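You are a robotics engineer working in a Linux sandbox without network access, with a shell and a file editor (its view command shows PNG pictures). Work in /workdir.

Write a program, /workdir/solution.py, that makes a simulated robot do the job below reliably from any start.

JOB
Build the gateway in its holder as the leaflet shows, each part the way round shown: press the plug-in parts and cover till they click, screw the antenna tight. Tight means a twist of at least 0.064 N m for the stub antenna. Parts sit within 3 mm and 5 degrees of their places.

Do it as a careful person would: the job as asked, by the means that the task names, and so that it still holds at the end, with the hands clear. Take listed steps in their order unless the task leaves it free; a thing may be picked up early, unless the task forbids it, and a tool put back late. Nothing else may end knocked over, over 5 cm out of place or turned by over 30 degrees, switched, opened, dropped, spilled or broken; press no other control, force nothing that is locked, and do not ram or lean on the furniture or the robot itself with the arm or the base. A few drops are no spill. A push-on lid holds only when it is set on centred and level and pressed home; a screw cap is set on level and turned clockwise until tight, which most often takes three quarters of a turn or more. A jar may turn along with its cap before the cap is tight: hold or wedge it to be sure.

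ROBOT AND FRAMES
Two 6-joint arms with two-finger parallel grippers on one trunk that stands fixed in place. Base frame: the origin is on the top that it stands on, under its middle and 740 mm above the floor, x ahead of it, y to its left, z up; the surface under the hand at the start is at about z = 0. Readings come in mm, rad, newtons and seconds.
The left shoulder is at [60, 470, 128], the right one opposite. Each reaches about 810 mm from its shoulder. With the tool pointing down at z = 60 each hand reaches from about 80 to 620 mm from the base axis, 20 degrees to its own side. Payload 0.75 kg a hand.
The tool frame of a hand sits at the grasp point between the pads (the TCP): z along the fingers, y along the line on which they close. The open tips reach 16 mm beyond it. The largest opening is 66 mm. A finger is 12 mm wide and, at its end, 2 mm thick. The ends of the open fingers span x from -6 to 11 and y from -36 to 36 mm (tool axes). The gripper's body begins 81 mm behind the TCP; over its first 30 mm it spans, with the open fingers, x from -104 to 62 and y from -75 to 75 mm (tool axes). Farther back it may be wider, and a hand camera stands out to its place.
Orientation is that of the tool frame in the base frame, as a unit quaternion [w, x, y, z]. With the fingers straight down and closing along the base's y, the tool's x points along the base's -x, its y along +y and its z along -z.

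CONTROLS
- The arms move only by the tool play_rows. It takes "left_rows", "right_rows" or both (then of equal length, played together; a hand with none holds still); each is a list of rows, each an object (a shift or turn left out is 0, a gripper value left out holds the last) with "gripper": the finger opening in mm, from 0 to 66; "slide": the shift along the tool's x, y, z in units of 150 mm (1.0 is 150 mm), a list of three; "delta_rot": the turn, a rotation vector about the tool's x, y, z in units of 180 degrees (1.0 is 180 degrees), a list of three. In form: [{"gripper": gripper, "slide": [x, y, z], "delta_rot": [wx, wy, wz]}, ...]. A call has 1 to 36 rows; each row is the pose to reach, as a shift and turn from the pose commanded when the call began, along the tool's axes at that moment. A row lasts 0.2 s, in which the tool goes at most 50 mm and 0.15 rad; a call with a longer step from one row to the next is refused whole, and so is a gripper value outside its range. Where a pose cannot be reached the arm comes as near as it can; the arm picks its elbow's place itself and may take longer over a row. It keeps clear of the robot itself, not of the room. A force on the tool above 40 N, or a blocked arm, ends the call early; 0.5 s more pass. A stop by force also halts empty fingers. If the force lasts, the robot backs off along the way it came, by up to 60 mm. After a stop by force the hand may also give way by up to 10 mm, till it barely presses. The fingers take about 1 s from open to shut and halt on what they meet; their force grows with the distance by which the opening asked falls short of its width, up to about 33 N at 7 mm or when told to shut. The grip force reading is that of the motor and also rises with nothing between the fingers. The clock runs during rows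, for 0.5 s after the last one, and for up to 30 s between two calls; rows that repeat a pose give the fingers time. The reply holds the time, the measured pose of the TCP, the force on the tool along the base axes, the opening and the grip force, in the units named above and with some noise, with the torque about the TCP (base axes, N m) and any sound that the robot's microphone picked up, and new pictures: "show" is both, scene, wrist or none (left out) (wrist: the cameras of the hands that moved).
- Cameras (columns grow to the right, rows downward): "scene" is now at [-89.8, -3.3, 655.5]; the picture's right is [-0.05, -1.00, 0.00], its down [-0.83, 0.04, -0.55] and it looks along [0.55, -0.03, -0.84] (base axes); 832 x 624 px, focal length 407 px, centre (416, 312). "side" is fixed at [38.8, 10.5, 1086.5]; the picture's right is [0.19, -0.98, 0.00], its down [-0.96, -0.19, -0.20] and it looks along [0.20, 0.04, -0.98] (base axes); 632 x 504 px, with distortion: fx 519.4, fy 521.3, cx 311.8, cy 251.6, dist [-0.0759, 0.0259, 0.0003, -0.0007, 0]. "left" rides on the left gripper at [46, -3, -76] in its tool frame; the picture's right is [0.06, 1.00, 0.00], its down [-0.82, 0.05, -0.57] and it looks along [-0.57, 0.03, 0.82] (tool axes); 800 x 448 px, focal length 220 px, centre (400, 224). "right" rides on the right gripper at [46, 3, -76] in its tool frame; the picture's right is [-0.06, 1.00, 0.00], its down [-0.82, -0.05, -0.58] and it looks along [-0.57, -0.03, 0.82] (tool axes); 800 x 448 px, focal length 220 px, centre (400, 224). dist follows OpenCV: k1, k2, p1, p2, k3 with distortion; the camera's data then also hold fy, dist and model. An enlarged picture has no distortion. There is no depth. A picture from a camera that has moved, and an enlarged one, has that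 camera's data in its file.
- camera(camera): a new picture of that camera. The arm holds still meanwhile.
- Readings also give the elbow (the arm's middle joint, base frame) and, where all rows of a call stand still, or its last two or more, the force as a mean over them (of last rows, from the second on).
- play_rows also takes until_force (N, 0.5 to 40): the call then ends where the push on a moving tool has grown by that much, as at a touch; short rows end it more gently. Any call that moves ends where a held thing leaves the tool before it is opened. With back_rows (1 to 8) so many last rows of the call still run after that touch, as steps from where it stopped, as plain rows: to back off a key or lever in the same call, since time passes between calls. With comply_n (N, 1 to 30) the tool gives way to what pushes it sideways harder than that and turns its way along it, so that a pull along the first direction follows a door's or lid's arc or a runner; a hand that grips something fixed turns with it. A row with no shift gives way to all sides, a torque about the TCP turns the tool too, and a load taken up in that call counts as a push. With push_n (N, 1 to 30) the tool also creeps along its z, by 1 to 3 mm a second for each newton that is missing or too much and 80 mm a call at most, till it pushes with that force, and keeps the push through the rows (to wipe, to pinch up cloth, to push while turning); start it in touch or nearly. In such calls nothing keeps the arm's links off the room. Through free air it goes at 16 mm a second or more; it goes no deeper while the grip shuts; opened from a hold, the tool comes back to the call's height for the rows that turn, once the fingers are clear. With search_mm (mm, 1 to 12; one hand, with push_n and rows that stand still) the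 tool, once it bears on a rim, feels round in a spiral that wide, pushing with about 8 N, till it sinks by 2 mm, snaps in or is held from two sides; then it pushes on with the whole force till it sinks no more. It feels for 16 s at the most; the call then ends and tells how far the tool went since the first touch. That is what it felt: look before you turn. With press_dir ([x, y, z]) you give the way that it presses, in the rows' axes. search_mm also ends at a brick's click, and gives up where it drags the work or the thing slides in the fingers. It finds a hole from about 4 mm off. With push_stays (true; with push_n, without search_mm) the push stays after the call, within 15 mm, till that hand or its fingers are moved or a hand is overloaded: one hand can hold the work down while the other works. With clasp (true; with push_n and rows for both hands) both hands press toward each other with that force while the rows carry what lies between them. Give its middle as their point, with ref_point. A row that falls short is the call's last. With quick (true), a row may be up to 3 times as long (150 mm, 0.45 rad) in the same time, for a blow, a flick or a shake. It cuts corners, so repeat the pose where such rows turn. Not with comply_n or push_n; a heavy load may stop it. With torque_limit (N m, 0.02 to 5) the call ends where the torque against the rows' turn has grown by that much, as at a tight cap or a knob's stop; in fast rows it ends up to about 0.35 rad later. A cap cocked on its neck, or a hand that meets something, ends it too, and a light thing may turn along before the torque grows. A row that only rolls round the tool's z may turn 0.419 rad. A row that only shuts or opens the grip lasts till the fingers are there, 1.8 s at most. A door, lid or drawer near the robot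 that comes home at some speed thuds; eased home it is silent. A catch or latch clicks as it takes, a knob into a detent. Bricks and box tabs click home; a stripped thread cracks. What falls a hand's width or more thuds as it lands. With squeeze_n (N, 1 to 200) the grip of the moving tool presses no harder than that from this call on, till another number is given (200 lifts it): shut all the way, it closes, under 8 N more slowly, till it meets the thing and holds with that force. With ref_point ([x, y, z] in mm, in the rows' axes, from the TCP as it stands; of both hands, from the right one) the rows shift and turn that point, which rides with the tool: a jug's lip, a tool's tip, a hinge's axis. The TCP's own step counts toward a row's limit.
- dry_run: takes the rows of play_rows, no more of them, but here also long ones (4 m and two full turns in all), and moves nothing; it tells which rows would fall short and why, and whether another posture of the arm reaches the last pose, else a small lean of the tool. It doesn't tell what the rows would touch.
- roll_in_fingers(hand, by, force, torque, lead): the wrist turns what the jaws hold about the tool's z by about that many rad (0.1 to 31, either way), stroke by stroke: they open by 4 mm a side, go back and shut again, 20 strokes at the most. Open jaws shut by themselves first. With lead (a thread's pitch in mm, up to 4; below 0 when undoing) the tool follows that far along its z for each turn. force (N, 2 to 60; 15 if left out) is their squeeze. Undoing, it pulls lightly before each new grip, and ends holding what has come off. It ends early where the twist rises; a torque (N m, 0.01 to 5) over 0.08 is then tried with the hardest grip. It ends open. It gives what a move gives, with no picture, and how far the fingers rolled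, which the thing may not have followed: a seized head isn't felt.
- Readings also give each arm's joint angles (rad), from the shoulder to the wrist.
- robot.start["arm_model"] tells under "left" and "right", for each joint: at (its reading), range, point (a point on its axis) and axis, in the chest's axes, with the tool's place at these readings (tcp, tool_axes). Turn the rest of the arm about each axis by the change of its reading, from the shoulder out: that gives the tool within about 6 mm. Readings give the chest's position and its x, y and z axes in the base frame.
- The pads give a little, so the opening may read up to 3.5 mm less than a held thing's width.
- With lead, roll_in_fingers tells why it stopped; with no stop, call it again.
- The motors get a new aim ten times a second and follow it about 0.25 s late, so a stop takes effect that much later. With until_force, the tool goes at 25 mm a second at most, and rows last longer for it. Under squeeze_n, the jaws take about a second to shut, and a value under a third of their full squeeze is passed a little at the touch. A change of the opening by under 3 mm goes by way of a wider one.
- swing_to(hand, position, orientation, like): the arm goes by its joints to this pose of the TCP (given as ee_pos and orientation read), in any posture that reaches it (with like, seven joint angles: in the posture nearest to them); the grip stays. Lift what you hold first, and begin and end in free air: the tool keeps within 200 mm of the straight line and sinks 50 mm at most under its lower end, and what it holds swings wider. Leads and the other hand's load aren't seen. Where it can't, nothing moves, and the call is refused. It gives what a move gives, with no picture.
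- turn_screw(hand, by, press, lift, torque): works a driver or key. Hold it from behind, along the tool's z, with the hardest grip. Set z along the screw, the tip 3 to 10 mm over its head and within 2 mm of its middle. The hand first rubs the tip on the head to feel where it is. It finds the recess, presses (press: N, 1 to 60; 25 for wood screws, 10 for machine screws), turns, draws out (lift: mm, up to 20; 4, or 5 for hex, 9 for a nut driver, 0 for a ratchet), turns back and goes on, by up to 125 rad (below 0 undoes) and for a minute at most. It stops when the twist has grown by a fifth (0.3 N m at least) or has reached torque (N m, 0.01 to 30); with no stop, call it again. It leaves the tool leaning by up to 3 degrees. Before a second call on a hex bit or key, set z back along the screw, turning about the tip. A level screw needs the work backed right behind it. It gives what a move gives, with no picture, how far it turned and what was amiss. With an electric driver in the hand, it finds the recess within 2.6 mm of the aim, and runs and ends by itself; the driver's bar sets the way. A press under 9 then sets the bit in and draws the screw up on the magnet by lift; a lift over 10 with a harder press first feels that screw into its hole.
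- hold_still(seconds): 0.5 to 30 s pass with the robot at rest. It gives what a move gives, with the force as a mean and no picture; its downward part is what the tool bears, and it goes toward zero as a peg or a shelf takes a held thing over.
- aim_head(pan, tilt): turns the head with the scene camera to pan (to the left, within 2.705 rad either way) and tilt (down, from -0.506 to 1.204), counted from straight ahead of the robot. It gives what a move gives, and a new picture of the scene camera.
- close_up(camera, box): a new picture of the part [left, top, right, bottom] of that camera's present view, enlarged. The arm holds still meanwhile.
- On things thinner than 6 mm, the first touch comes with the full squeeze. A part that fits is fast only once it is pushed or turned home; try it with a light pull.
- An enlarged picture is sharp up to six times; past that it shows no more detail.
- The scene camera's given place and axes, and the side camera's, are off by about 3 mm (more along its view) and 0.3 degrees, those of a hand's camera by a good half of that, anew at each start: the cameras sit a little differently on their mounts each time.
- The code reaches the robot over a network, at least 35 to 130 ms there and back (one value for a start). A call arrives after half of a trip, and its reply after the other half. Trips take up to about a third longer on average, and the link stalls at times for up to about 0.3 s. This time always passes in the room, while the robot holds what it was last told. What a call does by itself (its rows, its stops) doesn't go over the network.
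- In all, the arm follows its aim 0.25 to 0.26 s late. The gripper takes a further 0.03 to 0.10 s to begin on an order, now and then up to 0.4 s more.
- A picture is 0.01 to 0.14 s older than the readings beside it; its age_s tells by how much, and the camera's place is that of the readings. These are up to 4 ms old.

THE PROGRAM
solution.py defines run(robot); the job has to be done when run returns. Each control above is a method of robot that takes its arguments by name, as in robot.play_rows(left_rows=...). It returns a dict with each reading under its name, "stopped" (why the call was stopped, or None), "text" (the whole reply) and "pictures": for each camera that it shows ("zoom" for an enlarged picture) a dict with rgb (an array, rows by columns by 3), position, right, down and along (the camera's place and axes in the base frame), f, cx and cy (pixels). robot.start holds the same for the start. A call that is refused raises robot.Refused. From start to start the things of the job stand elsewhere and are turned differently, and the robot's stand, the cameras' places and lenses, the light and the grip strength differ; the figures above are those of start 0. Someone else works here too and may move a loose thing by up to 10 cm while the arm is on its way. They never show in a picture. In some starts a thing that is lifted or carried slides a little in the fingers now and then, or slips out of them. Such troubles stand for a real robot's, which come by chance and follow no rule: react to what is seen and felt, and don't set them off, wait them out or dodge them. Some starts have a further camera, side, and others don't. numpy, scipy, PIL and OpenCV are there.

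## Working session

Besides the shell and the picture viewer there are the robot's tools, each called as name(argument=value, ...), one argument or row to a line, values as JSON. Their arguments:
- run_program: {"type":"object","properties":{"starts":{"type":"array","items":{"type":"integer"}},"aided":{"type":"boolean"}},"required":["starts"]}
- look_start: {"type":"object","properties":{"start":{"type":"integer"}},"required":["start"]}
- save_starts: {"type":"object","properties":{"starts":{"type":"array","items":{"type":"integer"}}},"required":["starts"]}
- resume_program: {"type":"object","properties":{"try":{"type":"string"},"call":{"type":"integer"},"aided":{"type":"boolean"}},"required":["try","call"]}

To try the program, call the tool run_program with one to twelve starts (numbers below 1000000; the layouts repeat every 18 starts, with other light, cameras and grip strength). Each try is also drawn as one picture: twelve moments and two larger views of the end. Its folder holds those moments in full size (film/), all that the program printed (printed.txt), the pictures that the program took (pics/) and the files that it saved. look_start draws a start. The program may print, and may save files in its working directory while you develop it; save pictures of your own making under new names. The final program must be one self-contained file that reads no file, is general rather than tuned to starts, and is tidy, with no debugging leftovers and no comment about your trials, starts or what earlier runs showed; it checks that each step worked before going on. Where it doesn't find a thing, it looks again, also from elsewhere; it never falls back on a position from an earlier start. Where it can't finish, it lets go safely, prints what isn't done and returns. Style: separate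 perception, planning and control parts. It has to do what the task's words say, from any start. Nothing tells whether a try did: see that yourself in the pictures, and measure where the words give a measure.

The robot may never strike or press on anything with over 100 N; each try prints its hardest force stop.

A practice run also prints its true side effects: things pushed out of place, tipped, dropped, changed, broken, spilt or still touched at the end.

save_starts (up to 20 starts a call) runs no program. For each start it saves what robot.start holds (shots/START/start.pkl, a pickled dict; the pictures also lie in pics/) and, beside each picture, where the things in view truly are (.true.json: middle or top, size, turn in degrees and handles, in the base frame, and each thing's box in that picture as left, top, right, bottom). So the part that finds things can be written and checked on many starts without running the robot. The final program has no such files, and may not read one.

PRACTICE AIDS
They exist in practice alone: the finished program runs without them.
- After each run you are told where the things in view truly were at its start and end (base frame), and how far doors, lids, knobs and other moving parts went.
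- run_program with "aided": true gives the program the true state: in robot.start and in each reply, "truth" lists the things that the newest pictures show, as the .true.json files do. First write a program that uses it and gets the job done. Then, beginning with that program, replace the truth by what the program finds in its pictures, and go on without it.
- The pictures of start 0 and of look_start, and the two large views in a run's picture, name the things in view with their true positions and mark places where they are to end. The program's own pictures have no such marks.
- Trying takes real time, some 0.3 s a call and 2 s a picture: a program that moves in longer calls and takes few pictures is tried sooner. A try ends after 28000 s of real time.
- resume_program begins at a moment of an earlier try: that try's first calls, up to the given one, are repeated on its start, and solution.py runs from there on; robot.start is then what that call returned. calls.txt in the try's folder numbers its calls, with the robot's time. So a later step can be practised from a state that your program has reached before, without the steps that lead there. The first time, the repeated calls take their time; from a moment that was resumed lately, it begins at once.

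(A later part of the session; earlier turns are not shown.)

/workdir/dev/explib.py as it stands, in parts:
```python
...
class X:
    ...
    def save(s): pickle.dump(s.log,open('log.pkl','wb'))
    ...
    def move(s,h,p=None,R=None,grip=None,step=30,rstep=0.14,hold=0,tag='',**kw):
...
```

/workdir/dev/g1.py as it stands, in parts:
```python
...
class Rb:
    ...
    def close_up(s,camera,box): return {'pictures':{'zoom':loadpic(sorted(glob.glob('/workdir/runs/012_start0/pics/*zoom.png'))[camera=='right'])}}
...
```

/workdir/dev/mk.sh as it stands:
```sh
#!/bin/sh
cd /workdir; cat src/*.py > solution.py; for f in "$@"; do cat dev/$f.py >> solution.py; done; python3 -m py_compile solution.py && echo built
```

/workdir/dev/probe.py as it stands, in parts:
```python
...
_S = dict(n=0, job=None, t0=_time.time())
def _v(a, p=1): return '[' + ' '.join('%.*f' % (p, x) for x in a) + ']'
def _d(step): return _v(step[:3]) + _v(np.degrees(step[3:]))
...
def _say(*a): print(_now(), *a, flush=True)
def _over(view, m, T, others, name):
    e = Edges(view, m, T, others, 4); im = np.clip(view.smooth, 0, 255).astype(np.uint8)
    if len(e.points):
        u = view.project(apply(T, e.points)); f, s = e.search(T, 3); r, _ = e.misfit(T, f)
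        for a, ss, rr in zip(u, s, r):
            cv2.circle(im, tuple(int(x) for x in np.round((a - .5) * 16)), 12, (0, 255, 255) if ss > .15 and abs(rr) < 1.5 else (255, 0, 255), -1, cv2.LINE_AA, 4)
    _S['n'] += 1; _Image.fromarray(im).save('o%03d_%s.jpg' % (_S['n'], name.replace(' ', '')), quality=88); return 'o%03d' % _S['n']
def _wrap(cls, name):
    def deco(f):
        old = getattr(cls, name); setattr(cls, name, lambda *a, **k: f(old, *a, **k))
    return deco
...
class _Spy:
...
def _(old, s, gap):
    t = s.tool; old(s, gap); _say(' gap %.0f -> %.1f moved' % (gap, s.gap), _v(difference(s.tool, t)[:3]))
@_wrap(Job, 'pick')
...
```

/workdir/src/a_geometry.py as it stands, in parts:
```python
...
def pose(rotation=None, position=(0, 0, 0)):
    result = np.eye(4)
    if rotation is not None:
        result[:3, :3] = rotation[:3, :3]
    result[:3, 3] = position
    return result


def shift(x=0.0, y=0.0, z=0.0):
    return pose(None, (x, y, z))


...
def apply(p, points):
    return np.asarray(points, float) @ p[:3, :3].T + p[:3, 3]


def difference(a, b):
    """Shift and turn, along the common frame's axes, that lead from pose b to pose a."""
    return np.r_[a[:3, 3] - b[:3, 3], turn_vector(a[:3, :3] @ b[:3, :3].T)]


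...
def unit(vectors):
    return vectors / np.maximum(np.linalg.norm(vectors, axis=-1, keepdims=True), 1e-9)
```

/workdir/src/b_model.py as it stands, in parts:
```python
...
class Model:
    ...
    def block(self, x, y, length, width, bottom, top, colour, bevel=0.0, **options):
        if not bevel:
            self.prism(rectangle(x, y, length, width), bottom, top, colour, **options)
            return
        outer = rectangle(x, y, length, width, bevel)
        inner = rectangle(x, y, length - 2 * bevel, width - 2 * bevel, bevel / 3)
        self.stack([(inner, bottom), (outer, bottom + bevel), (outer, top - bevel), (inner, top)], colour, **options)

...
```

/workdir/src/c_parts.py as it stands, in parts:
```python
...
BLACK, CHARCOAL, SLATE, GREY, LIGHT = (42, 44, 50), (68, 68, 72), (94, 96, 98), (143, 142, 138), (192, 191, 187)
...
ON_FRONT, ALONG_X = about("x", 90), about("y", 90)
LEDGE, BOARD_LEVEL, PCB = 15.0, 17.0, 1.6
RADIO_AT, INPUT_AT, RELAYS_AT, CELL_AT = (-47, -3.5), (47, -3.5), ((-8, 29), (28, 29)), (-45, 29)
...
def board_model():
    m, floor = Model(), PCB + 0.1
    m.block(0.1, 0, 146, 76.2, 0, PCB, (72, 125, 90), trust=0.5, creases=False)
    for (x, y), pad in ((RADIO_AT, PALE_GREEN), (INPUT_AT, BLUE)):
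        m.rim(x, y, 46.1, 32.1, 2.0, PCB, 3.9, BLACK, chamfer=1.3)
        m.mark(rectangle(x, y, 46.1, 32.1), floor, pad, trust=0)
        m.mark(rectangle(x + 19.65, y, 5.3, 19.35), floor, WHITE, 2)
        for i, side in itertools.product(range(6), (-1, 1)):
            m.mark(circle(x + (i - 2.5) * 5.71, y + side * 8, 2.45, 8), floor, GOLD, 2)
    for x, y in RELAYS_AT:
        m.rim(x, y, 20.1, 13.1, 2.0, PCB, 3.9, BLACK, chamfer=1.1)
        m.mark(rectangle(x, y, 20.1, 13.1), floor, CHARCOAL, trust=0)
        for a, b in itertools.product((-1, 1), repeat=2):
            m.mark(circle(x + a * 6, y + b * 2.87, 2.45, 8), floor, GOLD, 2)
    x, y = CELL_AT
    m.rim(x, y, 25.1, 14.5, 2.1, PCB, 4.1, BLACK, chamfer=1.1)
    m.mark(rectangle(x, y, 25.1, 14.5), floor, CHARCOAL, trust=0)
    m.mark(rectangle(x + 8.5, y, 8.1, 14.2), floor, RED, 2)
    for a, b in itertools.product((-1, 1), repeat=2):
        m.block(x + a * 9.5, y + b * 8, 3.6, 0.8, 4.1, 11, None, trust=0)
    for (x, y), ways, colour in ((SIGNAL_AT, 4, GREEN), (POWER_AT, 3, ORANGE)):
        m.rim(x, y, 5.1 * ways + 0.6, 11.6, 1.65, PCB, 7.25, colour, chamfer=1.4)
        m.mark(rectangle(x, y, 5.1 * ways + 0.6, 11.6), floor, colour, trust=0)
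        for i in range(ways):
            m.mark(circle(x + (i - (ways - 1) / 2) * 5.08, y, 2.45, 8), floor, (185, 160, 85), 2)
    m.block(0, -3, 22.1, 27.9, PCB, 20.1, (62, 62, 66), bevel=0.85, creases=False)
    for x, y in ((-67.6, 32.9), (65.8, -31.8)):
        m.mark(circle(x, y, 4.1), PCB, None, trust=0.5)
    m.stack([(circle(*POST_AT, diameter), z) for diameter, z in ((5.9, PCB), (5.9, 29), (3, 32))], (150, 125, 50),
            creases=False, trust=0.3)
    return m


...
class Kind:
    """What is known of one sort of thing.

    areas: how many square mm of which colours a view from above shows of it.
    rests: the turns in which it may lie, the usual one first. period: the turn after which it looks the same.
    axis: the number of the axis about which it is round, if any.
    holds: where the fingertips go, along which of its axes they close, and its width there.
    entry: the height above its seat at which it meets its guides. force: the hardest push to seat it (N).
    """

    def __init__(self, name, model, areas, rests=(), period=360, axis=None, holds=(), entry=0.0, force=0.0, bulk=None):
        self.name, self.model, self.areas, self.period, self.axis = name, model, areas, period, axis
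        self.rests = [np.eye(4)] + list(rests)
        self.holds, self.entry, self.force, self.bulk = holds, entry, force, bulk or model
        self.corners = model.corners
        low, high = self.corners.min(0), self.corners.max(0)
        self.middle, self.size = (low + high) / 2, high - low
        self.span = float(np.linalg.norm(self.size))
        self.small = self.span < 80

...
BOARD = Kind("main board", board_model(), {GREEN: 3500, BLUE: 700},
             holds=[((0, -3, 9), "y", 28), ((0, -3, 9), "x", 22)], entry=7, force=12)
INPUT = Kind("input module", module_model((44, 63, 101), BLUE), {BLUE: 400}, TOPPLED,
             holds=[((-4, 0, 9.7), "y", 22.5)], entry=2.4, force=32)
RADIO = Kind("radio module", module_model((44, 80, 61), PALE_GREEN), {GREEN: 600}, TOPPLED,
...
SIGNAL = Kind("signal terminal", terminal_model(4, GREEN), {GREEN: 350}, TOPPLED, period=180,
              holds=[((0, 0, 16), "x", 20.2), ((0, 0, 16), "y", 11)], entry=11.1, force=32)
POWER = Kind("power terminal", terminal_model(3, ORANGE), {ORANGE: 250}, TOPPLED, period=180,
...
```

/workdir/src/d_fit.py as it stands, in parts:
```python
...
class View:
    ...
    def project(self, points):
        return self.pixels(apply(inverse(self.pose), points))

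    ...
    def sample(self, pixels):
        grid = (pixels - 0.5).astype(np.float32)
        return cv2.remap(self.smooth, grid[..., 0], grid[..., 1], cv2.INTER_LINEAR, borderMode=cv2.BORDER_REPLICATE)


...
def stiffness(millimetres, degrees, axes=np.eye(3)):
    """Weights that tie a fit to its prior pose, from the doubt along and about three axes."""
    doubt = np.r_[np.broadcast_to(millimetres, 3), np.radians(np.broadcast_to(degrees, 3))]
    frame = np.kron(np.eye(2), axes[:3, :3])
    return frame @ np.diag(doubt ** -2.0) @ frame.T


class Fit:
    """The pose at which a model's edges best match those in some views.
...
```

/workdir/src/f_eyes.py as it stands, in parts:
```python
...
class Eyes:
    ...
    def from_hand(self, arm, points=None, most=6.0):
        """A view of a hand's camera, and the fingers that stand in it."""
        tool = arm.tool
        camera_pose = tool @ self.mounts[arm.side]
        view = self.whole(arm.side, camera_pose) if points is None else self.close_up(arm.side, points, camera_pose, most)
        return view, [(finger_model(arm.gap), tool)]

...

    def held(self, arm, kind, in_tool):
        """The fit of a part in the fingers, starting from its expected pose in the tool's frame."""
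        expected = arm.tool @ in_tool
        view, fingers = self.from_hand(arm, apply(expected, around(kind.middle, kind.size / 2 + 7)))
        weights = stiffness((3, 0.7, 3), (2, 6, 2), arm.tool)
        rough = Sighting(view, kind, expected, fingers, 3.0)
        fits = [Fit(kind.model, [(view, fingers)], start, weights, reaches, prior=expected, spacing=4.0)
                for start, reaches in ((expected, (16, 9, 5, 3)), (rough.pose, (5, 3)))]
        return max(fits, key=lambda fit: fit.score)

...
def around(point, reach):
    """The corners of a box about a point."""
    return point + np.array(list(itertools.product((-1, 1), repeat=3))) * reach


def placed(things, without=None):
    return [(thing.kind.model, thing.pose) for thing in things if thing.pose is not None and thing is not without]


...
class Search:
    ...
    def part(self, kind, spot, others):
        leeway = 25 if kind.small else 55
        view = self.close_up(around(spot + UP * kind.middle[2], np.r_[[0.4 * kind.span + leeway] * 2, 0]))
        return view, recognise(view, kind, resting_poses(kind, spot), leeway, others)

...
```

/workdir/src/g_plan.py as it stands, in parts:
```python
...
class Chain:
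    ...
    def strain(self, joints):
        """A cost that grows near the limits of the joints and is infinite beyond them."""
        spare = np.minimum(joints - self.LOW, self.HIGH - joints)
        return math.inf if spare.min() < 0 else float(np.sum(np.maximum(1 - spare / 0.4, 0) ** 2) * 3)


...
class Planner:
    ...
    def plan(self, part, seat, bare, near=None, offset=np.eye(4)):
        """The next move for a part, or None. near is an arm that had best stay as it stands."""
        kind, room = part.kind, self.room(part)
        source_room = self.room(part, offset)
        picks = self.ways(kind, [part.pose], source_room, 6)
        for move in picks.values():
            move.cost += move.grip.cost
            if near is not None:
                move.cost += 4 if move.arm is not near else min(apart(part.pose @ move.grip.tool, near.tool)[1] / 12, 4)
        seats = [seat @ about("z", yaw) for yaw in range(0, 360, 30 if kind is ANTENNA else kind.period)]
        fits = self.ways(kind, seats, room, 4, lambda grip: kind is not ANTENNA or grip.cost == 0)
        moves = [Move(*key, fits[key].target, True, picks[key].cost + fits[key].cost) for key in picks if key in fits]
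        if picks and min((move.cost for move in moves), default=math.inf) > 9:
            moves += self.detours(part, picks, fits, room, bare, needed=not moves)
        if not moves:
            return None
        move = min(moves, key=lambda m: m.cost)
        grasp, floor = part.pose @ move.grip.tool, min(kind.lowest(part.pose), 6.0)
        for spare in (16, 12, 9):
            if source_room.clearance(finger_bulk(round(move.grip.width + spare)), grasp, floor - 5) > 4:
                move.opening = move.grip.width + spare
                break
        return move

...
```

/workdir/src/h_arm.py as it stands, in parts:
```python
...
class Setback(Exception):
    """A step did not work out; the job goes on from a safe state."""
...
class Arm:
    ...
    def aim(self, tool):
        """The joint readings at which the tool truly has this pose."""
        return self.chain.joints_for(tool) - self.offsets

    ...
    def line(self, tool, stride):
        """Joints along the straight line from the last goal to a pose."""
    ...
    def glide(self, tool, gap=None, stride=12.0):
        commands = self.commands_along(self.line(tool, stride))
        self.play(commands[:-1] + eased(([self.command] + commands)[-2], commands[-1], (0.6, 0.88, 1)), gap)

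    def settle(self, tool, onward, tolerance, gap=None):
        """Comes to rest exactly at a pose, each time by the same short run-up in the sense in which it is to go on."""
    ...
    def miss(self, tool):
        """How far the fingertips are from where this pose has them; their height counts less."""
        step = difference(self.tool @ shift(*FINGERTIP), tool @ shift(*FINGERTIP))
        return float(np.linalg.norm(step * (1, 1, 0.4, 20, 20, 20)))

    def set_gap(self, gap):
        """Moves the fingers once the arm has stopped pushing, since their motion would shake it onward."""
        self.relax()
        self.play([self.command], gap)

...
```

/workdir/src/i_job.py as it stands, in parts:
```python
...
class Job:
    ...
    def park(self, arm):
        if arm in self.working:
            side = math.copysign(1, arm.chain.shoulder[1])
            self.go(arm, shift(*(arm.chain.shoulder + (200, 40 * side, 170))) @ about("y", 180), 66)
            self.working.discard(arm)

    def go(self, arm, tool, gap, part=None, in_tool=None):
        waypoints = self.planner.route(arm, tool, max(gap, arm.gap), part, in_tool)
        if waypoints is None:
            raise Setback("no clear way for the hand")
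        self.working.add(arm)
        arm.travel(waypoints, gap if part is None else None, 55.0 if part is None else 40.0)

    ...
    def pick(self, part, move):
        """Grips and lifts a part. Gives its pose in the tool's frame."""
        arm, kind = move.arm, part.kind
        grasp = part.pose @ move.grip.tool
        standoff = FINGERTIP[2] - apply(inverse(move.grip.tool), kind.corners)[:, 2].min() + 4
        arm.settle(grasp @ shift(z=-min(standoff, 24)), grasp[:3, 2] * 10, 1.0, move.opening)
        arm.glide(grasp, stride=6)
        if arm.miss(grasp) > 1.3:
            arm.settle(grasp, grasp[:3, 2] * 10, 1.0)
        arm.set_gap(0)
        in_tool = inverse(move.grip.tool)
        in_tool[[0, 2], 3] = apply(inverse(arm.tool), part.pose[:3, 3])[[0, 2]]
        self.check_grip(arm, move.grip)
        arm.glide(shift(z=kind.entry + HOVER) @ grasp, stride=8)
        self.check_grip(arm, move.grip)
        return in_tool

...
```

resume_program(
  try="020_start0",
  call=50,
  aided=true,
)

```text
start 0: the program crashed; ended at 89 s after 10 calls; force stops 0; side effects: gw input is still touched; picture: runs/022_start0/film.png
truly, at the start (base frame, mm): main board middle [116.0, 268.0, 16.0], turned -177.0 degrees; radio module middle [247.0, -271.0, 13.0], turned 177.0 degrees; input module middle [424.0, -56.0, 7.0], turned -85.0 degrees; relay middle [458.0, -233.0, 8.0], turned 176.0 degrees; relay middle [411.0, 48.0, 8.0], turned 66.0 degrees; backup cell middle [413.0, 101.0, 7.0], turned 47.0 degrees; gateway cover middle [366.0, 261.0, 19.0], turned 9.0 degrees; signal terminal middle [449.0, -4.0, 13.0], turned -156.0 degrees; power terminal middle [150.0, -278.0, 13.0], turned 110.0 degrees; stub antenna middle [371.0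, -360.0, 35.0], turned -92.0 degrees; gateway housing middle [279.0, 0.0, 16.0], turned -90.0 degrees; gateway leaflet middle [613.0, 55.0, 133.0], turned -96.0 degrees; kitting mat middle [299.0, -282.0, 8.0], turned -92.0 degrees
truly, at the end (base frame, mm): main board middle [281.0, -1.0, 33.0], turned -90.0 degrees; radio module middle [247.0, -271.0, 13.0], turned 177.0 degrees; input module middle [425.0, -56.0, 7.0], turned -85.0 degrees; relay middle [458.0, -233.0, 8.0], turned 176.0 degrees; relay middle [411.0, 48.0, 8.0], turned 66.0 degrees; backup cell middle [413.0, 101.0, 7.0], turned 47.0 degrees; gateway cover middle [366.0, 261.0, 19.0], turned 9.0 degrees; signal terminal middle [449.0, -4.0, 13.0], turned -156.0 degrees; power terminal middle [150.0, -278.0, 13.0], turned 110.0 degrees; stub antenna middle [371.0, -360.0, 35.0], turned -92.0 degrees; gateway housing middle [279.0, 0.0, 16.0], turned -90.0 degrees; gateway leaflet middle [613.0, 55.0, 133.0], turned -96.0 degrees; kitting mat middle [299.0, -282.0, 8.0], turned -92.0 degrees
 67.0 STATE 50
 67.0 plan input module [425 -61 -5] right w22 open38 tilt0 seat cost 0.2 0.2s
 77.0  fixed o001 0.76 n618 [7.3 -0.5 1.1][-1.7 0.4 0.2] doubt [0.18 0.22]
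 80.2  lying o002 [-4.4 6.4 4.4] turn 2 lean 1.4 low -1.3
 80.2 plan input module [421 -55 -1] right w22 open38 tilt0 seat cost 0.8 0.1s
 85.0  settle x2 [0.4 -0.6 1.3][0.2 -0.2 0.1]
 88.5  gap 0 -> 30.7 moved [-0.2 -0.8 -1.4]
Traceback (most recent call last):
  File "solution.py", line 1660, in run
    for p in j.parts[1:4]: j.advance(p)
                           ~~~~~~~~~^^^
  File "solution.py", line 1571, in <lambda>
    old = getattr(cls, name); setattr(cls, name, lambda *a, **k: f(old, *a, **k))
                                                                 ~^^^^^^^^^^^^^^
  File "solution.py", line 1634, in _
    def _(old, s, part): _save(s); return old(s, part)
                                          ~~~^^^^^^^^^
  File "solution.py", line 1469, in advance
    in_tool = self.pick(part, move)
  File "solution.py", line 1571, in <lambda>
    old = getattr(cls, name); setattr(cls, name, lambda *a, **k: f(old, *a, **k))
                                                                 ~^^^^^^^^^^^^^^
  File "solution.py", line 1642, in _
    r = old(s, part, move); _say(' picked off by', _v((r - inverse(move.grip.tool))[:3, 3])); return r
  File "solution.py", line 1509, in pick
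    self.check_grip(arm, move.grip)
    ~~~~~~~~~~~~~~~^^^^^^^^^^^^^^^^
  File "solution.py", line 1517, in check_grip
    raise Setback("the fingers do not hold the part as planned")
<run_path>.Setback: the fingers do not hold the part as planned
```

```bash
cd /workdir; python3 - <<'E'
s=open('src/c_parts.py').read()
s=s.replace('holds=[((-4, 0, 9.7), "y", 22.5)]','holds=[((-4, 0, 8), "y", 22.5)], widest=28.5')
s=s.replace("holds=(), entry=0.0, force=0.0, bulk=None):","holds=(), widest=66.0, entry=0.0,\n                 force=0.0, bulk=None):")
s=s.replace("self.holds, self.entry, self.force, self.bulk = holds, entry, force, bulk or model","self.holds, self.widest, self.entry, self.force, self.bulk = holds, widest, entry, force, bulk or model")
s=s.replace('''    holds: where the fingertips go, along which of its axes they close, and its width there.
''','''    holds: where the fingertips go, along which of its axes they close, and its width there.
    widest: the widest opening with which the fingers come down on it.
''')
open('src/c_parts.py','w').write(s)
s=open('src/g_plan.py').read()
s=s.replace("move.opening = move.grip.width + spare","move.opening = min(move.grip.width + spare, kind.widest)")
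open('src/g_plan.py','w').write(s)
s=open('src/f_eyes.py').read()
s=s.replace('''    def held(self''','''    def again(self, arm, kind, place, others=()):
        """The fit of a thing that a hand's camera saw a moment ago."""
        view, fingers = self.from_hand(arm, apply(place, around(kind.middle, kind.size / 2 + 7)))
        return Fit(kind.model, [(view, fingers + list(others))], place, stiffness(3, 2), (14, 8, 5, 3), spacing=4.0)

    def held(self''')
open('src/f_eyes.py','w').write(s)
s=open('src/i_job.py').read()
a=s.index("        arm.settle(grasp @ shift(z=-min(standoff"); b=s.index("        arm.set_gap(0)")
s=s[:a]+'''        standoff, onward = shift(z=-min(standoff, 24)), grasp[:3, 2] * 10
        arm.settle(grasp @ standoff, onward, 2.5, move.opening)
        fit = self.eyes.again(arm, kind, part.pose, placed(self.things, without=part))
        if fit.score < 0.4:
            raise Setback(f"the {kind.name} is no longer under the hand")
        part.pose = fit.pose
        grasp = part.pose @ move.grip.tool
        if arm.miss(grasp @ standoff) > 1.0:
            arm.settle(grasp @ standoff, onward, 1.0)
        arm.glide(grasp, stride=6)
'''+s[b:]
open('src/i_job.py','w').write(s)
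s=open('dev/probe.py').read()
s=s.replace("t = s.tool; old(s, gap); _say(' gap %.0f -> %.1f moved' % (gap, s.gap), _v(difference(s.tool, t)[:3]))","t = s.tool; old(s, gap); _say(' gap %.0f -> %.1f moved' % (gap, s.gap), _v(difference(_S['relaxed'], t)[:3]), _v(difference(s.tool, _S['relaxed'])[:3]), 'dq', _v((s.command - s.joints) * 1000, 0))")
s+='''@_wrap(Arm, 'relax')
def _(old, s): old(s); _S['relaxed'] = s.tool
@_wrap(Eyes, 'again')
def _(old, s, arm, kind, place, others=()):
    r = old(s, arm, kind, place, others); v, f = _S['view']
    _say(' again', _over(v, kind.model, r.pose, f + list(others), 'again' + kind.name), '%.2f' % r.score, _d(difference(r.pose, place))); return r
'''
open('dev/probe.py','w').write(s)
E
dev/mk.sh probe x1
```

```text
built
```

resume_program(
  try="020_start0",
  call=50,
  aided=true,
)

```text
start 0: the program ran to its end; ended at 275 s after 113 calls; force stops 0; side effects: gw relay is still touched; gw radio does not stay where it was left; gw relay does not stay where it was left; gw board does not stay where it was left; gw input does not stay where it was left; picture: runs/023_start0/film.png
truly, at the start (base frame, mm): main board middle [116.0, 268.0, 16.0], turned -177.0 degrees; radio module middle [247.0, -271.0, 13.0], turned 177.0 degrees; input module middle [424.0, -56.0, 7.0], turned -85.0 degrees; relay middle [458.0, -233.0, 8.0], turned 176.0 degrees; relay middle [411.0, 48.0, 8.0], turned 66.0 degrees; backup cell middle [413.0, 101.0, 7.0], turned 47.0 degrees; gateway cover middle [366.0, 261.0, 19.0], turned 9.0 degrees; signal terminal middle [449.0, -4.0, 13.0], turned -156.0 degrees; power terminal middle [150.0, -278.0, 13.0], turned 110.0 degrees; stub antenna middle [371.0,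 -360.0, 35.0], turned -92.0 degrees; gateway housing middle [279.0, 0.0, 16.0], turned -90.0 degrees; gateway leaflet middle [613.0, 55.0, 133.0], turned -96.0 degrees; kitting mat middle [299.0, -282.0, 8.0], turned -92.0 degrees
truly, at the end (base frame, mm): main board middle [298.0, 3.0, 60.0], turned -73.0 degrees; radio module middle [283.0, 42.0, 37.0], turned -73.0 degrees; input module middle [308.0, -42.0, 72.0], turned -73.0 degrees; relay middle [458.0, -233.0, 8.0], turned 176.0 degrees; relay middle [324.0, 17.0, 54.0], turned -74.0 degrees; backup cell middle [413.0, 101.0, 7.0], turned 47.0 degrees; gateway cover middle [366.0, 261.0, 19.0], turned 9.0 degrees; signal terminal middle [449.0, -4.0, 13.0], turned -156.0 degrees; power terminal middle [150.0, -278.0, 13.0], turned 110.0 degrees; stub antenna middle [371.0, -360.0, 35.0], turned -92.0 degrees; gateway housing middle [279.0, 0.0, 16.0], turned -90.0 degrees; gateway leaflet middle [613.0, 55.0, 133.0], turned -96.0 degrees; kitting mat middle [299.0, -282.0, 8.0], turned -92.0 degrees
at cost 0.1 0.5s
219.6  lying o022 [-2.2 3.7 3.3] turn 180 lean 0.5 low -1.7
219.6 plan relay [410 47 -2] left w20 open36 tilt0 seat cost 0.1 0.5s
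222.4  settle x1 [-0.4 -0.9 0.7][0.0 -0.3 0.0]
222.4  again o023 0.75 [-0.6 -0.4 0.8][-0.0 -0.1 -0.1]
226.6  gap 0 -> 18.9 moved [-0.8 0.3 -0.1] [0.6 -0.8 0.1] dq [1 -21 -15 -2 7 3]
228.7  picked off by [-0.7 0.0 -2.6]
232.2  held o024 0.72 [-0.2 0.0 1.2][-0.0 1.6 -0.3] gap 18.9 TRUE-est [1.2 -0.9 2.0] yaw -90.0 tilt 1 foot 50.0
232.2  fixed o025 0.64 n144 [-0.9 0.4 0.6][0.4 -0.5 -0.4] doubt [0.44 0.64]
234.8  settle x1 [-0.5 -0.9 -0.5][-0.1 -0.1 -0.3]
234.8  held o026 0.71 [0.1 0.0 -0.1][-0.0 -0.1 0.1] gap 18.9 TRUE-est [0.4 -1.1 2.3] yaw -91.0 tilt 2 foot 27.0
234.8  fixed o027 0.65 n135 [0.3 -0.3 -0.2][-0.2 -0.1 -0.1] doubt [0.30 0.38]
236.9  settle x1 [0.1 -0.1 1.3][-0.2 0.1 0.2]
236.9   text: heard: snap
238.6 down [-0.1 0.5 -0.7][-0.2 0.1 0.3] F [1.3 -1.0 6.2] dq [-1 -1 -12 3 6 2] gap 18.9
238.6  held o028 0.66 [-1.5 0.0 0.6][-0.0 -5.3 0.1] gap 18.9 TRUE-est [0.9 -1.5 2.7] yaw -90.0 tilt 2 foot 20.0
240.2 press 5 [-0.0 0.2 -0.8][-0.3 0.1 0.3] F [1.4 -3.4 11.0] dq [-2 2 -9 4 1 2] gap 18.9
241.7 press 8 [0.1 0.2 -0.9][-0.3 -0.0 0.2] F [-2.4 5.0 11.4] dq [-1 6 -5 2 -5 1] gap 18.9
243.1 press 12 [0.3 0.2 -0.9][-0.3 -0.0 0.2] F [-1.3 3.3 16.0] dq [-2 10 1 2 -15 1] gap 18.9
244.6 press 16 [0.5 0.1 -1.1][-0.5 -0.1 0.2] F [-6.5 12.1 17.3] dq [-2 18 -0 2 -18 1] gap 18.9
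246.0 press 20 [0.7 0.2 -1.0][-0.5 -0.1 0.2] F [-4.8 10.4 22.0] dq [-2 23 5 2 -28 0] gap 18.9
247.4 press 25 [0.8 0.1 -1.1][-0.5 -0.2 0.2] F [-3.7 6.6 27.7] dq [-2 29 11 -0 -39 2] gap 18.9
248.8 press 30 [0.9 -0.0 -1.2][-0.6 -0.2 0.3] F [-4.6 7.9 32.2] dq [-2 37 14 1 -48 3] gap 18.9
248.8  held o029 0.66 [-1.6 -0.0 0.3][-0.0 -6.1 -0.2] gap 18.9 TRUE-est [0.8 -1.1 2.9] yaw -90.0 tilt 1 foot 20.0
250.2 relaxed [0.2 0.4 -0.5][-0.5 -0.1 0.3] F [-3.5 6.0 0.3] dq [1 -20 -13 0 -0 0] gap 18.9
252.9 push30 [1.1 -0.0 -1.1][-1.1 -0.5 0.2] F [-7.5 14.7 32.6] dq [0 -14 -26 -1 18 -3] gap 18.9
252.9  held o030 0.67 [-1.4 -0.2 0.3][0.6 -5.3 -0.1] gap 18.9 TRUE-est [0.7 -1.2 2.8] yaw -90.0 tilt 1 foot 20.0
252.9   text: the left tool went since the first touch: [0.5, 2.3, -0.4]
269.9 search [1.3 2.0 -1.2][-2.7 0.3 0.6] F [-3.2 -9.2 11.4] dq [-13 8 -66 28 55 -18] gap 18.9
269.9  held o031 0.65 [-1.6 -0.3 -0.6][1.6 -5.1 -0.2] gap 18.9 TRUE-est [0.6 -1.4 2.0] yaw -90.0 tilt 1 foot 20.0
272.6  gap 25 -> 25.6 moved [-0.1 -0.0 -0.0] [4.5 2.5 -1.9] dq [-9 -18 -25 -1 20 8]
```

```bash
cd /workdir/runs/023_start0; head -62 printed.txt | cut -c1-170 | grep -v 'press \(5\|12\|20\)'; grep -n 'text' printed.txt | cut -c1-250
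```

```text
 67.0 STATE 50
 67.0 plan input module [425 -61 -5] right w22 open28 tilt0 seat cost 0.2 0.2s
 76.8  fixed o001 0.75 n615 [7.6 -0.6 1.3][-1.8 0.5 0.2] doubt [0.18 0.22]
 79.9  lying o002 [-4.3 6.7 4.4] turn 2 lean 1.4 low -1.3
 79.9 plan input module [421 -54 -1] right w22 open28 tilt0 seat cost 0.8 0.2s
 83.5  settle x1 [-0.3 -0.3 -0.2][0.2 -0.0 0.1]
 83.5  again o003 0.85 [-1.0 -0.4 1.2][0.1 0.4 0.1]
 87.3  gap 0 -> 21.8 moved [0.1 0.3 1.7] [0.0 0.1 0.2] dq [0 -23 -3 -1 -8 -1]
 89.1  picked off by [0.3 0.0 1.9]
 92.7  held o004 0.82 [-0.2 0.2 -0.1][-0.6 -0.2 0.1] gap 21.8 TRUE-est [3.1 -0.5 1.3] yaw -90.0 tilt 1 foot 51.0
 92.7  fixed o005 0.67 n157 [-2.0 -0.9 0.1][0.4 -0.5 0.2] doubt [0.29 0.52]
 97.1  settle x2 [-0.4 0.2 -0.7][-0.2 0.1 0.3]
 97.1  held o006 0.75 [-0.0 -0.5 0.1][1.9 -0.0 0.2] gap 21.8 TRUE-est [0.5 -1.2 0.7] yaw -90.0 tilt 1 foot 25.0
 97.1  fixed o007 0.70 n159 [0.3 0.5 0.7][0.0 -0.2 0.0] doubt [0.20 0.32]
106.5  settle x6 [0.5 -0.3 0.2][0.0 0.1 -0.1]
106.5   text: heard: snap
108.1 down [-0.2 -0.5 -0.5][-0.1 -0.0 -0.1] F [0.5 1.2 6.6] dq [-1 -7 1 2 -8 -3] gap 21.8
108.1  held o008 0.56 [3.7 1.5 -3.2][-5.7 8.9 -1.3] gap 21.8 TRUE-est [1.8 2.6 -1.0] yaw -90.0 tilt 1 foot 20.0
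111.3 press 8 [-0.3 0.1 -0.9][0.0 -0.2 0.1] F [0.1 0.6 14.0] dq [-2 2 6 3 -17 -3] gap 21.8
114.2 press 16 [-0.2 1.6 -1.1][0.7 -0.3 -0.1] F [-3.1 -2.9 21.5] dq [-2 17 9 0 -24 -5] gap 21.8
117.0 press 25 [-0.3 2.2 -2.1][0.9 -0.4 -0.1] F [-5.4 -8.3 30.9] dq [-3 31 15 -0 -39 -5] gap 21.8
117.0  held o009 0.56 [4.6 1.3 -5.0][-5.0 10.4 -1.3] gap 21.8 TRUE-est [1.7 2.9 -1.2] yaw -90.0 tilt 0 foot 20.0
118.4 relaxed [-0.4 2.1 -2.1][0.9 -0.4 -0.1] F [0.1 0.2 -0.4] dq [-1 -20 -10 0 1 -0] gap 21.9
121.0 push30 [-0.3 2.5 -2.5][2.0 -1.0 -0.1] F [-7.5 -12.8 33.1] dq [-1 -7 -34 0 32 -1] gap 21.8
121.0  held o010 0.58 [4.9 -0.2 -5.1][2.9 11.6 1.0] gap 21.8 TRUE-est [0.9 3.0 -0.8] yaw -90.0 tilt 0 foot 20.0
121.0   text: the right tool went since the first touch: [-2.2, -0.1, 0.1]
138.2 search [-1.9 2.0 -2.6][1.8 -2.5 0.1] F [1.8 -12.0 11.2] dq [-15 2 -50 28 48 -22] gap 21.9
138.2  held o011 0.60 [5.0 -0.3 -5.0][2.7 11.3 1.4] gap 21.9 TRUE-est [1.5 3.5 -0.5] yaw -90.0 tilt 0 foot 20.0
140.6  gap 28 -> 27.0 moved [0.0 0.2 0.0] [0.3 0.8 0.1] dq [1 -23 -5 -4 -1 4]
142.8 STATE 91
142.8 plan radio module [249 -277 -1] right w22 open28 tilt10 seat cost 0.3 0.1s
147.1  lying o012 [-4.9 0.1 0.2] turn 1 lean 0.5 low -0.5
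147.1 plan radio module [244 -277 -0] right w22 open28 tilt10 seat cost 0.3 0.1s
150.2  settle x1 [-0.3 0.1 1.1][0.1 -0.3 -0.0]
150.2  again o013 0.76 [-0.5 0.2 0.9][0.2 0.1 0.1]
154.2  gap 0 -> 21.8 moved [0.0 0.0 0.0] [-0.1 -0.2 0.1] dq [1 -11 -9 -4 -2 4]
156.1  picked off by [-0.3 0.0 1.0]
161.6  held o014 0.81 [0.5 0.0 1.5][-0.0 -2.8 0.2] gap 21.8 TRUE-est [0.9 -1.9 2.4] yaw -90.0 tilt 3 foot 46.0
161.6  fixed o015 0.76 n200 [-1.1 1.8 -0.6][-0.6 0.1 -0.2] doubt [0.46 0.52]
164.5  settle x1 [-1.0 -0.2 -1.0][-0.1 -0.1 0.1]
164.5  held o016 0.70 [-0.4 -0.1 -0.2][0.5 -1.2 -0.0] gap 21.8 TRUE-est [-0.6 -1.1 0.7] yaw -90.0 tilt 0 foot 24.0
164.5  fixed o017 0.75 n204 [0.5 1.2 1.8][0.1 -0.3 -0.0] doubt [0.29 0.37]
171.0  settle x4 [0.4 0.3 0.7][0.2 0.1 0.2]
171.0   text: heard: snap
172.6 down [0.2 0.2 -1.1][-0.0 -0.0 0.2] F [2.1 4.7 7.5] dq [-2 -9 2 1 -7 -2] gap 21.8
172.6  held o018 0.67 [-0.1 0.0 -0.1][-0.1 -0.6 0.0] gap 21.8 TRUE-est [0.4 -0.2 2.3] yaw -90.0 tilt 0 foot 20.0
175.9 press 8 [0.3 0.7 -1.1][0.2 -0.1 0.2] F [1.0 1.9 12.3] dq [-2 -1 8 1 -16 0] gap 21.8
178.8 press 16 [0.3 0.9 -1.3][0.5 -0.2 0.2] F [0.6 -0.7 17.9] dq [-2 12 10 2 -25 -1] gap 21.8
181.6 press 25 [0.4 1.6 -2.3][0.8 -0.4 0.1] F [-1.3 -6.3 23.0] dq [-3 24 14 2 -35 -3] gap 21.8
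183.1 press 30 [0.6 2.0 -3.6][1.2 -0.5 0.1] F [-2.6 -7.0 27.1] dq [-2 33 10 1 -33 -2] gap 21.8
183.1  held o019 0.67 [1.0 0.1 -2.5][-0.5 0.2 -0.1] gap 21.8 TRUE-est [0.0 0.3 2.6] yaw -90.0 tilt 0 foot 20.0
184.6 relaxed [0.6 1.9 -3.6][1.1 -0.3 0.1] F [1.5 2.9 1.6] dq [-1 -26 -5 -0 -6 -2] gap 21.8
187.2 push30 [0.6 2.2 -3.8][1.8 -0.6 0.1] F [-6.3 -16.6 32.7] dq [-1 -15 -26 -2 18 -0] gap 21.8
187.2  held o020 0.66 [1.1 0.2 -2.6][-0.7 0.8 -0.2] gap 21.8 TRUE-est [0.0 0.3 2.7] yaw -90.0 tilt 0 foot 20.0
187.2   text: the right tool went since the first touch: [-2.4, -2.4, 0.9]
204.4 search [-1.4 0.2 -3.2][5.5 -2.4 0.0] F [2.9 -2.4 5.8] dq [-4 56 -162 -1 155 2] gap 21.8
16:106.5   text: heard: snap
29:121.0   text: the right tool went since the first touch: [-2.2, -0.1, 0.1]
47:171.0   text: heard: snap
61:187.2   text: the right tool went since the first touch: [-2.4, -2.4, 0.9]
79:236.9   text: heard: snap
93:252.9   text: the left tool went since the first touch: [0.5, 2.3, -0.4]
```

```bash
cd /workdir; python3 - <<'E'
s=open('src/c_parts.py').read()
s=s.replace("LEDGE, BOARD_LEVEL, PCB = 15.0, 17.0, 1.6","LEDGE, BOARD_LEVEL, PCB = 15.0, 17.0, 3.0")
s=s.replace("PCB, 3.9, BLACK","PCB, 5.3, BLACK").replace("PCB, 4.1, BLACK","PCB, 5.5, BLACK").replace("3.6, 0.8, 4.1, 11, None","3.6, 0.8, 5.5, 12.4, None").replace("PCB, 7.25, colour","PCB, 8.65, colour").replace("PCB, 20.1, (62","PCB, 21.5, (62")
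s=s.replace("m.block(0.1, 0, 146, 76.2, 0, PCB,","m.block(0.1, 0, 146, 76.2, 0, PCB,")
s=s.replace('holds=[((0, -3, 9), "y", 28), ((0, -3, 9), "x", 22)]','holds=[((0, -3, 10), "y", 28), ((0, -3, 10), "x", 22)]')
s=s.replace("entry=11.1","entry=8")
open('src/c_parts.py','w').write(s)
E
cat dev/p1.py; python3 dev/p1.py 4 7 2>&1 | cut -c1-200 | tail -40
```

```text
from lib import *
import sys
class Rb: pass
def setup(s):
    rb=Rb(); rb.start=pickle.load(open(f'/workdir/shots/{s}/start.pkl','rb')); j=Job(rb); tr=truth(s); used=[]
    for th in j.things:
        t=[t for t in tr if KINDS.get(t['name']) is th.kind and t not in used][0]; used.append(t); k=th.kind
        c=np.array(t['centre'],float); c[2]=t['foot_top_z'][0] if k is not HOLDER else 0
        th.pose=k.resting(about('x',90) if t['tilt']>60 else np.eye(4),t['yaw'],c) if k is not LEAFLET else shift(*c[:2],0)@about('z',t['yaw'])
    mat=[t for t in tr if t['name']=='kitting mat'][0]
    def bare(spot,r):
        l=apply(inverse(shift(*mat['centre'])@about('z',mat['yaw'])),spot)
        return np.abs(l[:2]).max()>110+r and j.planner.room().clearance(Bulk(_disc(r),8),shift(*spot),-30)>0
    return j,bare
def _disc(r):
    m=Model(); m.prism(circle(0,0,2*r),0,10,None); return m
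if __name__=='__main__':
  for s in [int(a) for a in sys.argv[1:]] or range(18):
    j,bare=setup(s); o=[]; t0=time.time()
    if s==0:
        for a in j.arms: print(apart(a.tool,a.reading),a.joints,a.chain.upper,a.chain.fore,a.chain.hand)
    for p in j.parts:
        for i in range(3):
            m=j.planner.plan(p,j.holder.pose@p.seat,bare)
            if m is None: o.append(p.kind.name[:5]+' NONE'); break
            o.append('%s %s%.0f/%.0f%s c%.0f'%(p.kind.name[:4] if p.kind.small else p.kind.name[-5:],m.arm.side[0],m.grip.width,lean(-m.grip.tool[:3,2]),'' if m.final else ' STAGE',m.cost)); p.pose=m.target
            if m.final: break
        p.pose=j.holder.pose@p.seat; p.fitted=True
    print(s,'%.0fs'%(time.time()-t0),' | '.join(o),flush=True)
4 8s board l28/0 c0 | inpu r22/10 c4 | radi r22/10 c1 | rela r20/10 c0 | rela l20/0 c0 | back l14/0 c2 | cover l45/0 c0 | sign l20/10 c0 | powe r15/80 STAGE c11 | powe l15/90 STAGE c10 | powe l15/90 S
7 7s board l28/0 c0 | inpu r22/0 c0 | radi l22/10 c0 | rela l20/90 STAGE c10 | rela l20/90 STAGE c10 | rela l20/90 STAGE c10 | rela r20/10 c0 | back r14/20 c5 | cover l45/0 c0 | sign r20/50 c11 | powe
```

```bash
cd /workdir; cat > dev/x6.py <<'E'
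def run(robot):
    j=Job(_Spy(robot))
    for a in j.arms: j.park(a)
    arm=j.arms[1]; cam=j.eyes.lenses['scene'].pose; out=[]
    for p,flip in(((190,70,200),1),((190,70,200),-1)):
        p=np.array(p,float); y=unit(p-(0,90,0)-cam[:3,3])*flip; z=unit(np.array([0,1.,0])-y*y[1]); T=pose(np.c_[np.cross(y,z),y,z],p)
        print(arm.aim(T),arm.chain.strain(arm.aim(T)))
        j.go(arm,T,20); v=j.eyes.close_up('scene',apply(arm.tool,around(np.array([0,0,-90.]),(130,0,130))))
        xs=np.arange(-130,110,.3); zs=np.arange(-230,30,.3); X,Z=np.meshgrid(xs,zs)
        im=np.clip(v.sample(v.project(apply(arm.tool,np.dstack([X,X*0,Z]))))*1.6,0,255).astype(np.uint8)
        for x in range(-120,110,20): cv2.line(im,(int((x+130)/.3),0),(int((x+130)/.3),2000),(255,255,0),1); cv2.putText(im,str(x),(int((x+130)/.3)+2,12),0,.4,(255,255,255))
        for z in range(-220,30,20): cv2.line(im,(0,int((z+230)/.3)),(2000,int((z+230)/.3)),(255,255,0),1); cv2.putText(im,str(z),(2,int((z+230)/.3)-2),0,.4,(255,255,255))
        out.append(im)
    _Image.fromarray(np.hstack(out)).save('g.png')
E
dev/mk.sh probe x6
```

```text
built
```

run_program(
  starts=[0],
  aided=true,
)

```text
start 0: the program ran to its end; ended at 18 s after 8 calls; force stops 0; side effects: none; picture: runs/024_start0/film.png
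truly, at the start (base frame, mm): main board middle [116.0, 268.0, 16.0], turned -177.0 degrees; radio module middle [247.0, -271.0, 13.0], turned 177.0 degrees; input module middle [424.0, -56.0, 7.0], turned -85.0 degrees; relay middle [458.0, -233.0, 8.0], turned 176.0 degrees; relay middle [411.0, 48.0, 8.0], turned 66.0 degrees; backup cell middle [413.0, 101.0, 7.0], turned 47.0 degrees; gateway cover middle [366.0, 261.0, 19.0], turned 9.0 degrees; signal terminal middle [449.0, -4.0, 13.0], turned -156.0 degrees; power terminal middle [150.0, -278.0, 13.0], turned 110.0 degrees; stub antenna middle [371.0, -360.0, 35.0], turned -92.0 degrees; gateway housing middle [279.0, 0.0, 16.0], turned -90.0 degrees; gateway leaflet middle [613.0, 55.0, 133.0], turned -96.0 degrees; kitting mat middle [299.0, -282.0, 8.0], turned -92.0 degrees
truly, at the end (base frame, mm): main board middle [116.0, 268.0, 16.0], turned -177.0 degrees; radio module middle [247.0, -271.0, 13.0], turned 177.0 degrees; input module middle [424.0, -56.0, 7.0], turned -85.0 degrees; relay middle [458.0, -233.0, 8.0], turned 176.0 degrees; relay middle [411.0, 48.0, 8.0], turned 66.0 degrees; backup cell middle [413.0, 101.0, 7.0], turned 47.0 degrees; gateway cover middle [366.0, 261.0, 19.0], turned 9.0 degrees; signal terminal middle [449.0, -4.0, 13.0], turned -156.0 degrees; power terminal middle [150.0, -278.0, 13.0], turned 110.0 degrees; stub antenna middle [371.0, -360.0, 35.0], turned -92.0 degrees; gateway housing middle [279.0, 0.0, 16.0], turned -90.0 degrees; kitting mat middle [299.0, -282.0, 8.0], turned -92.0 degrees; gateway leaflet middle [613.0, 55.0, 133.0], turned -96.0 degrees
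[1.2 0.5 1.8 2.6 0.8 1.4] inf
[ 1.2  0.5  1.8  2.6  0.8 -1.7] inf
```

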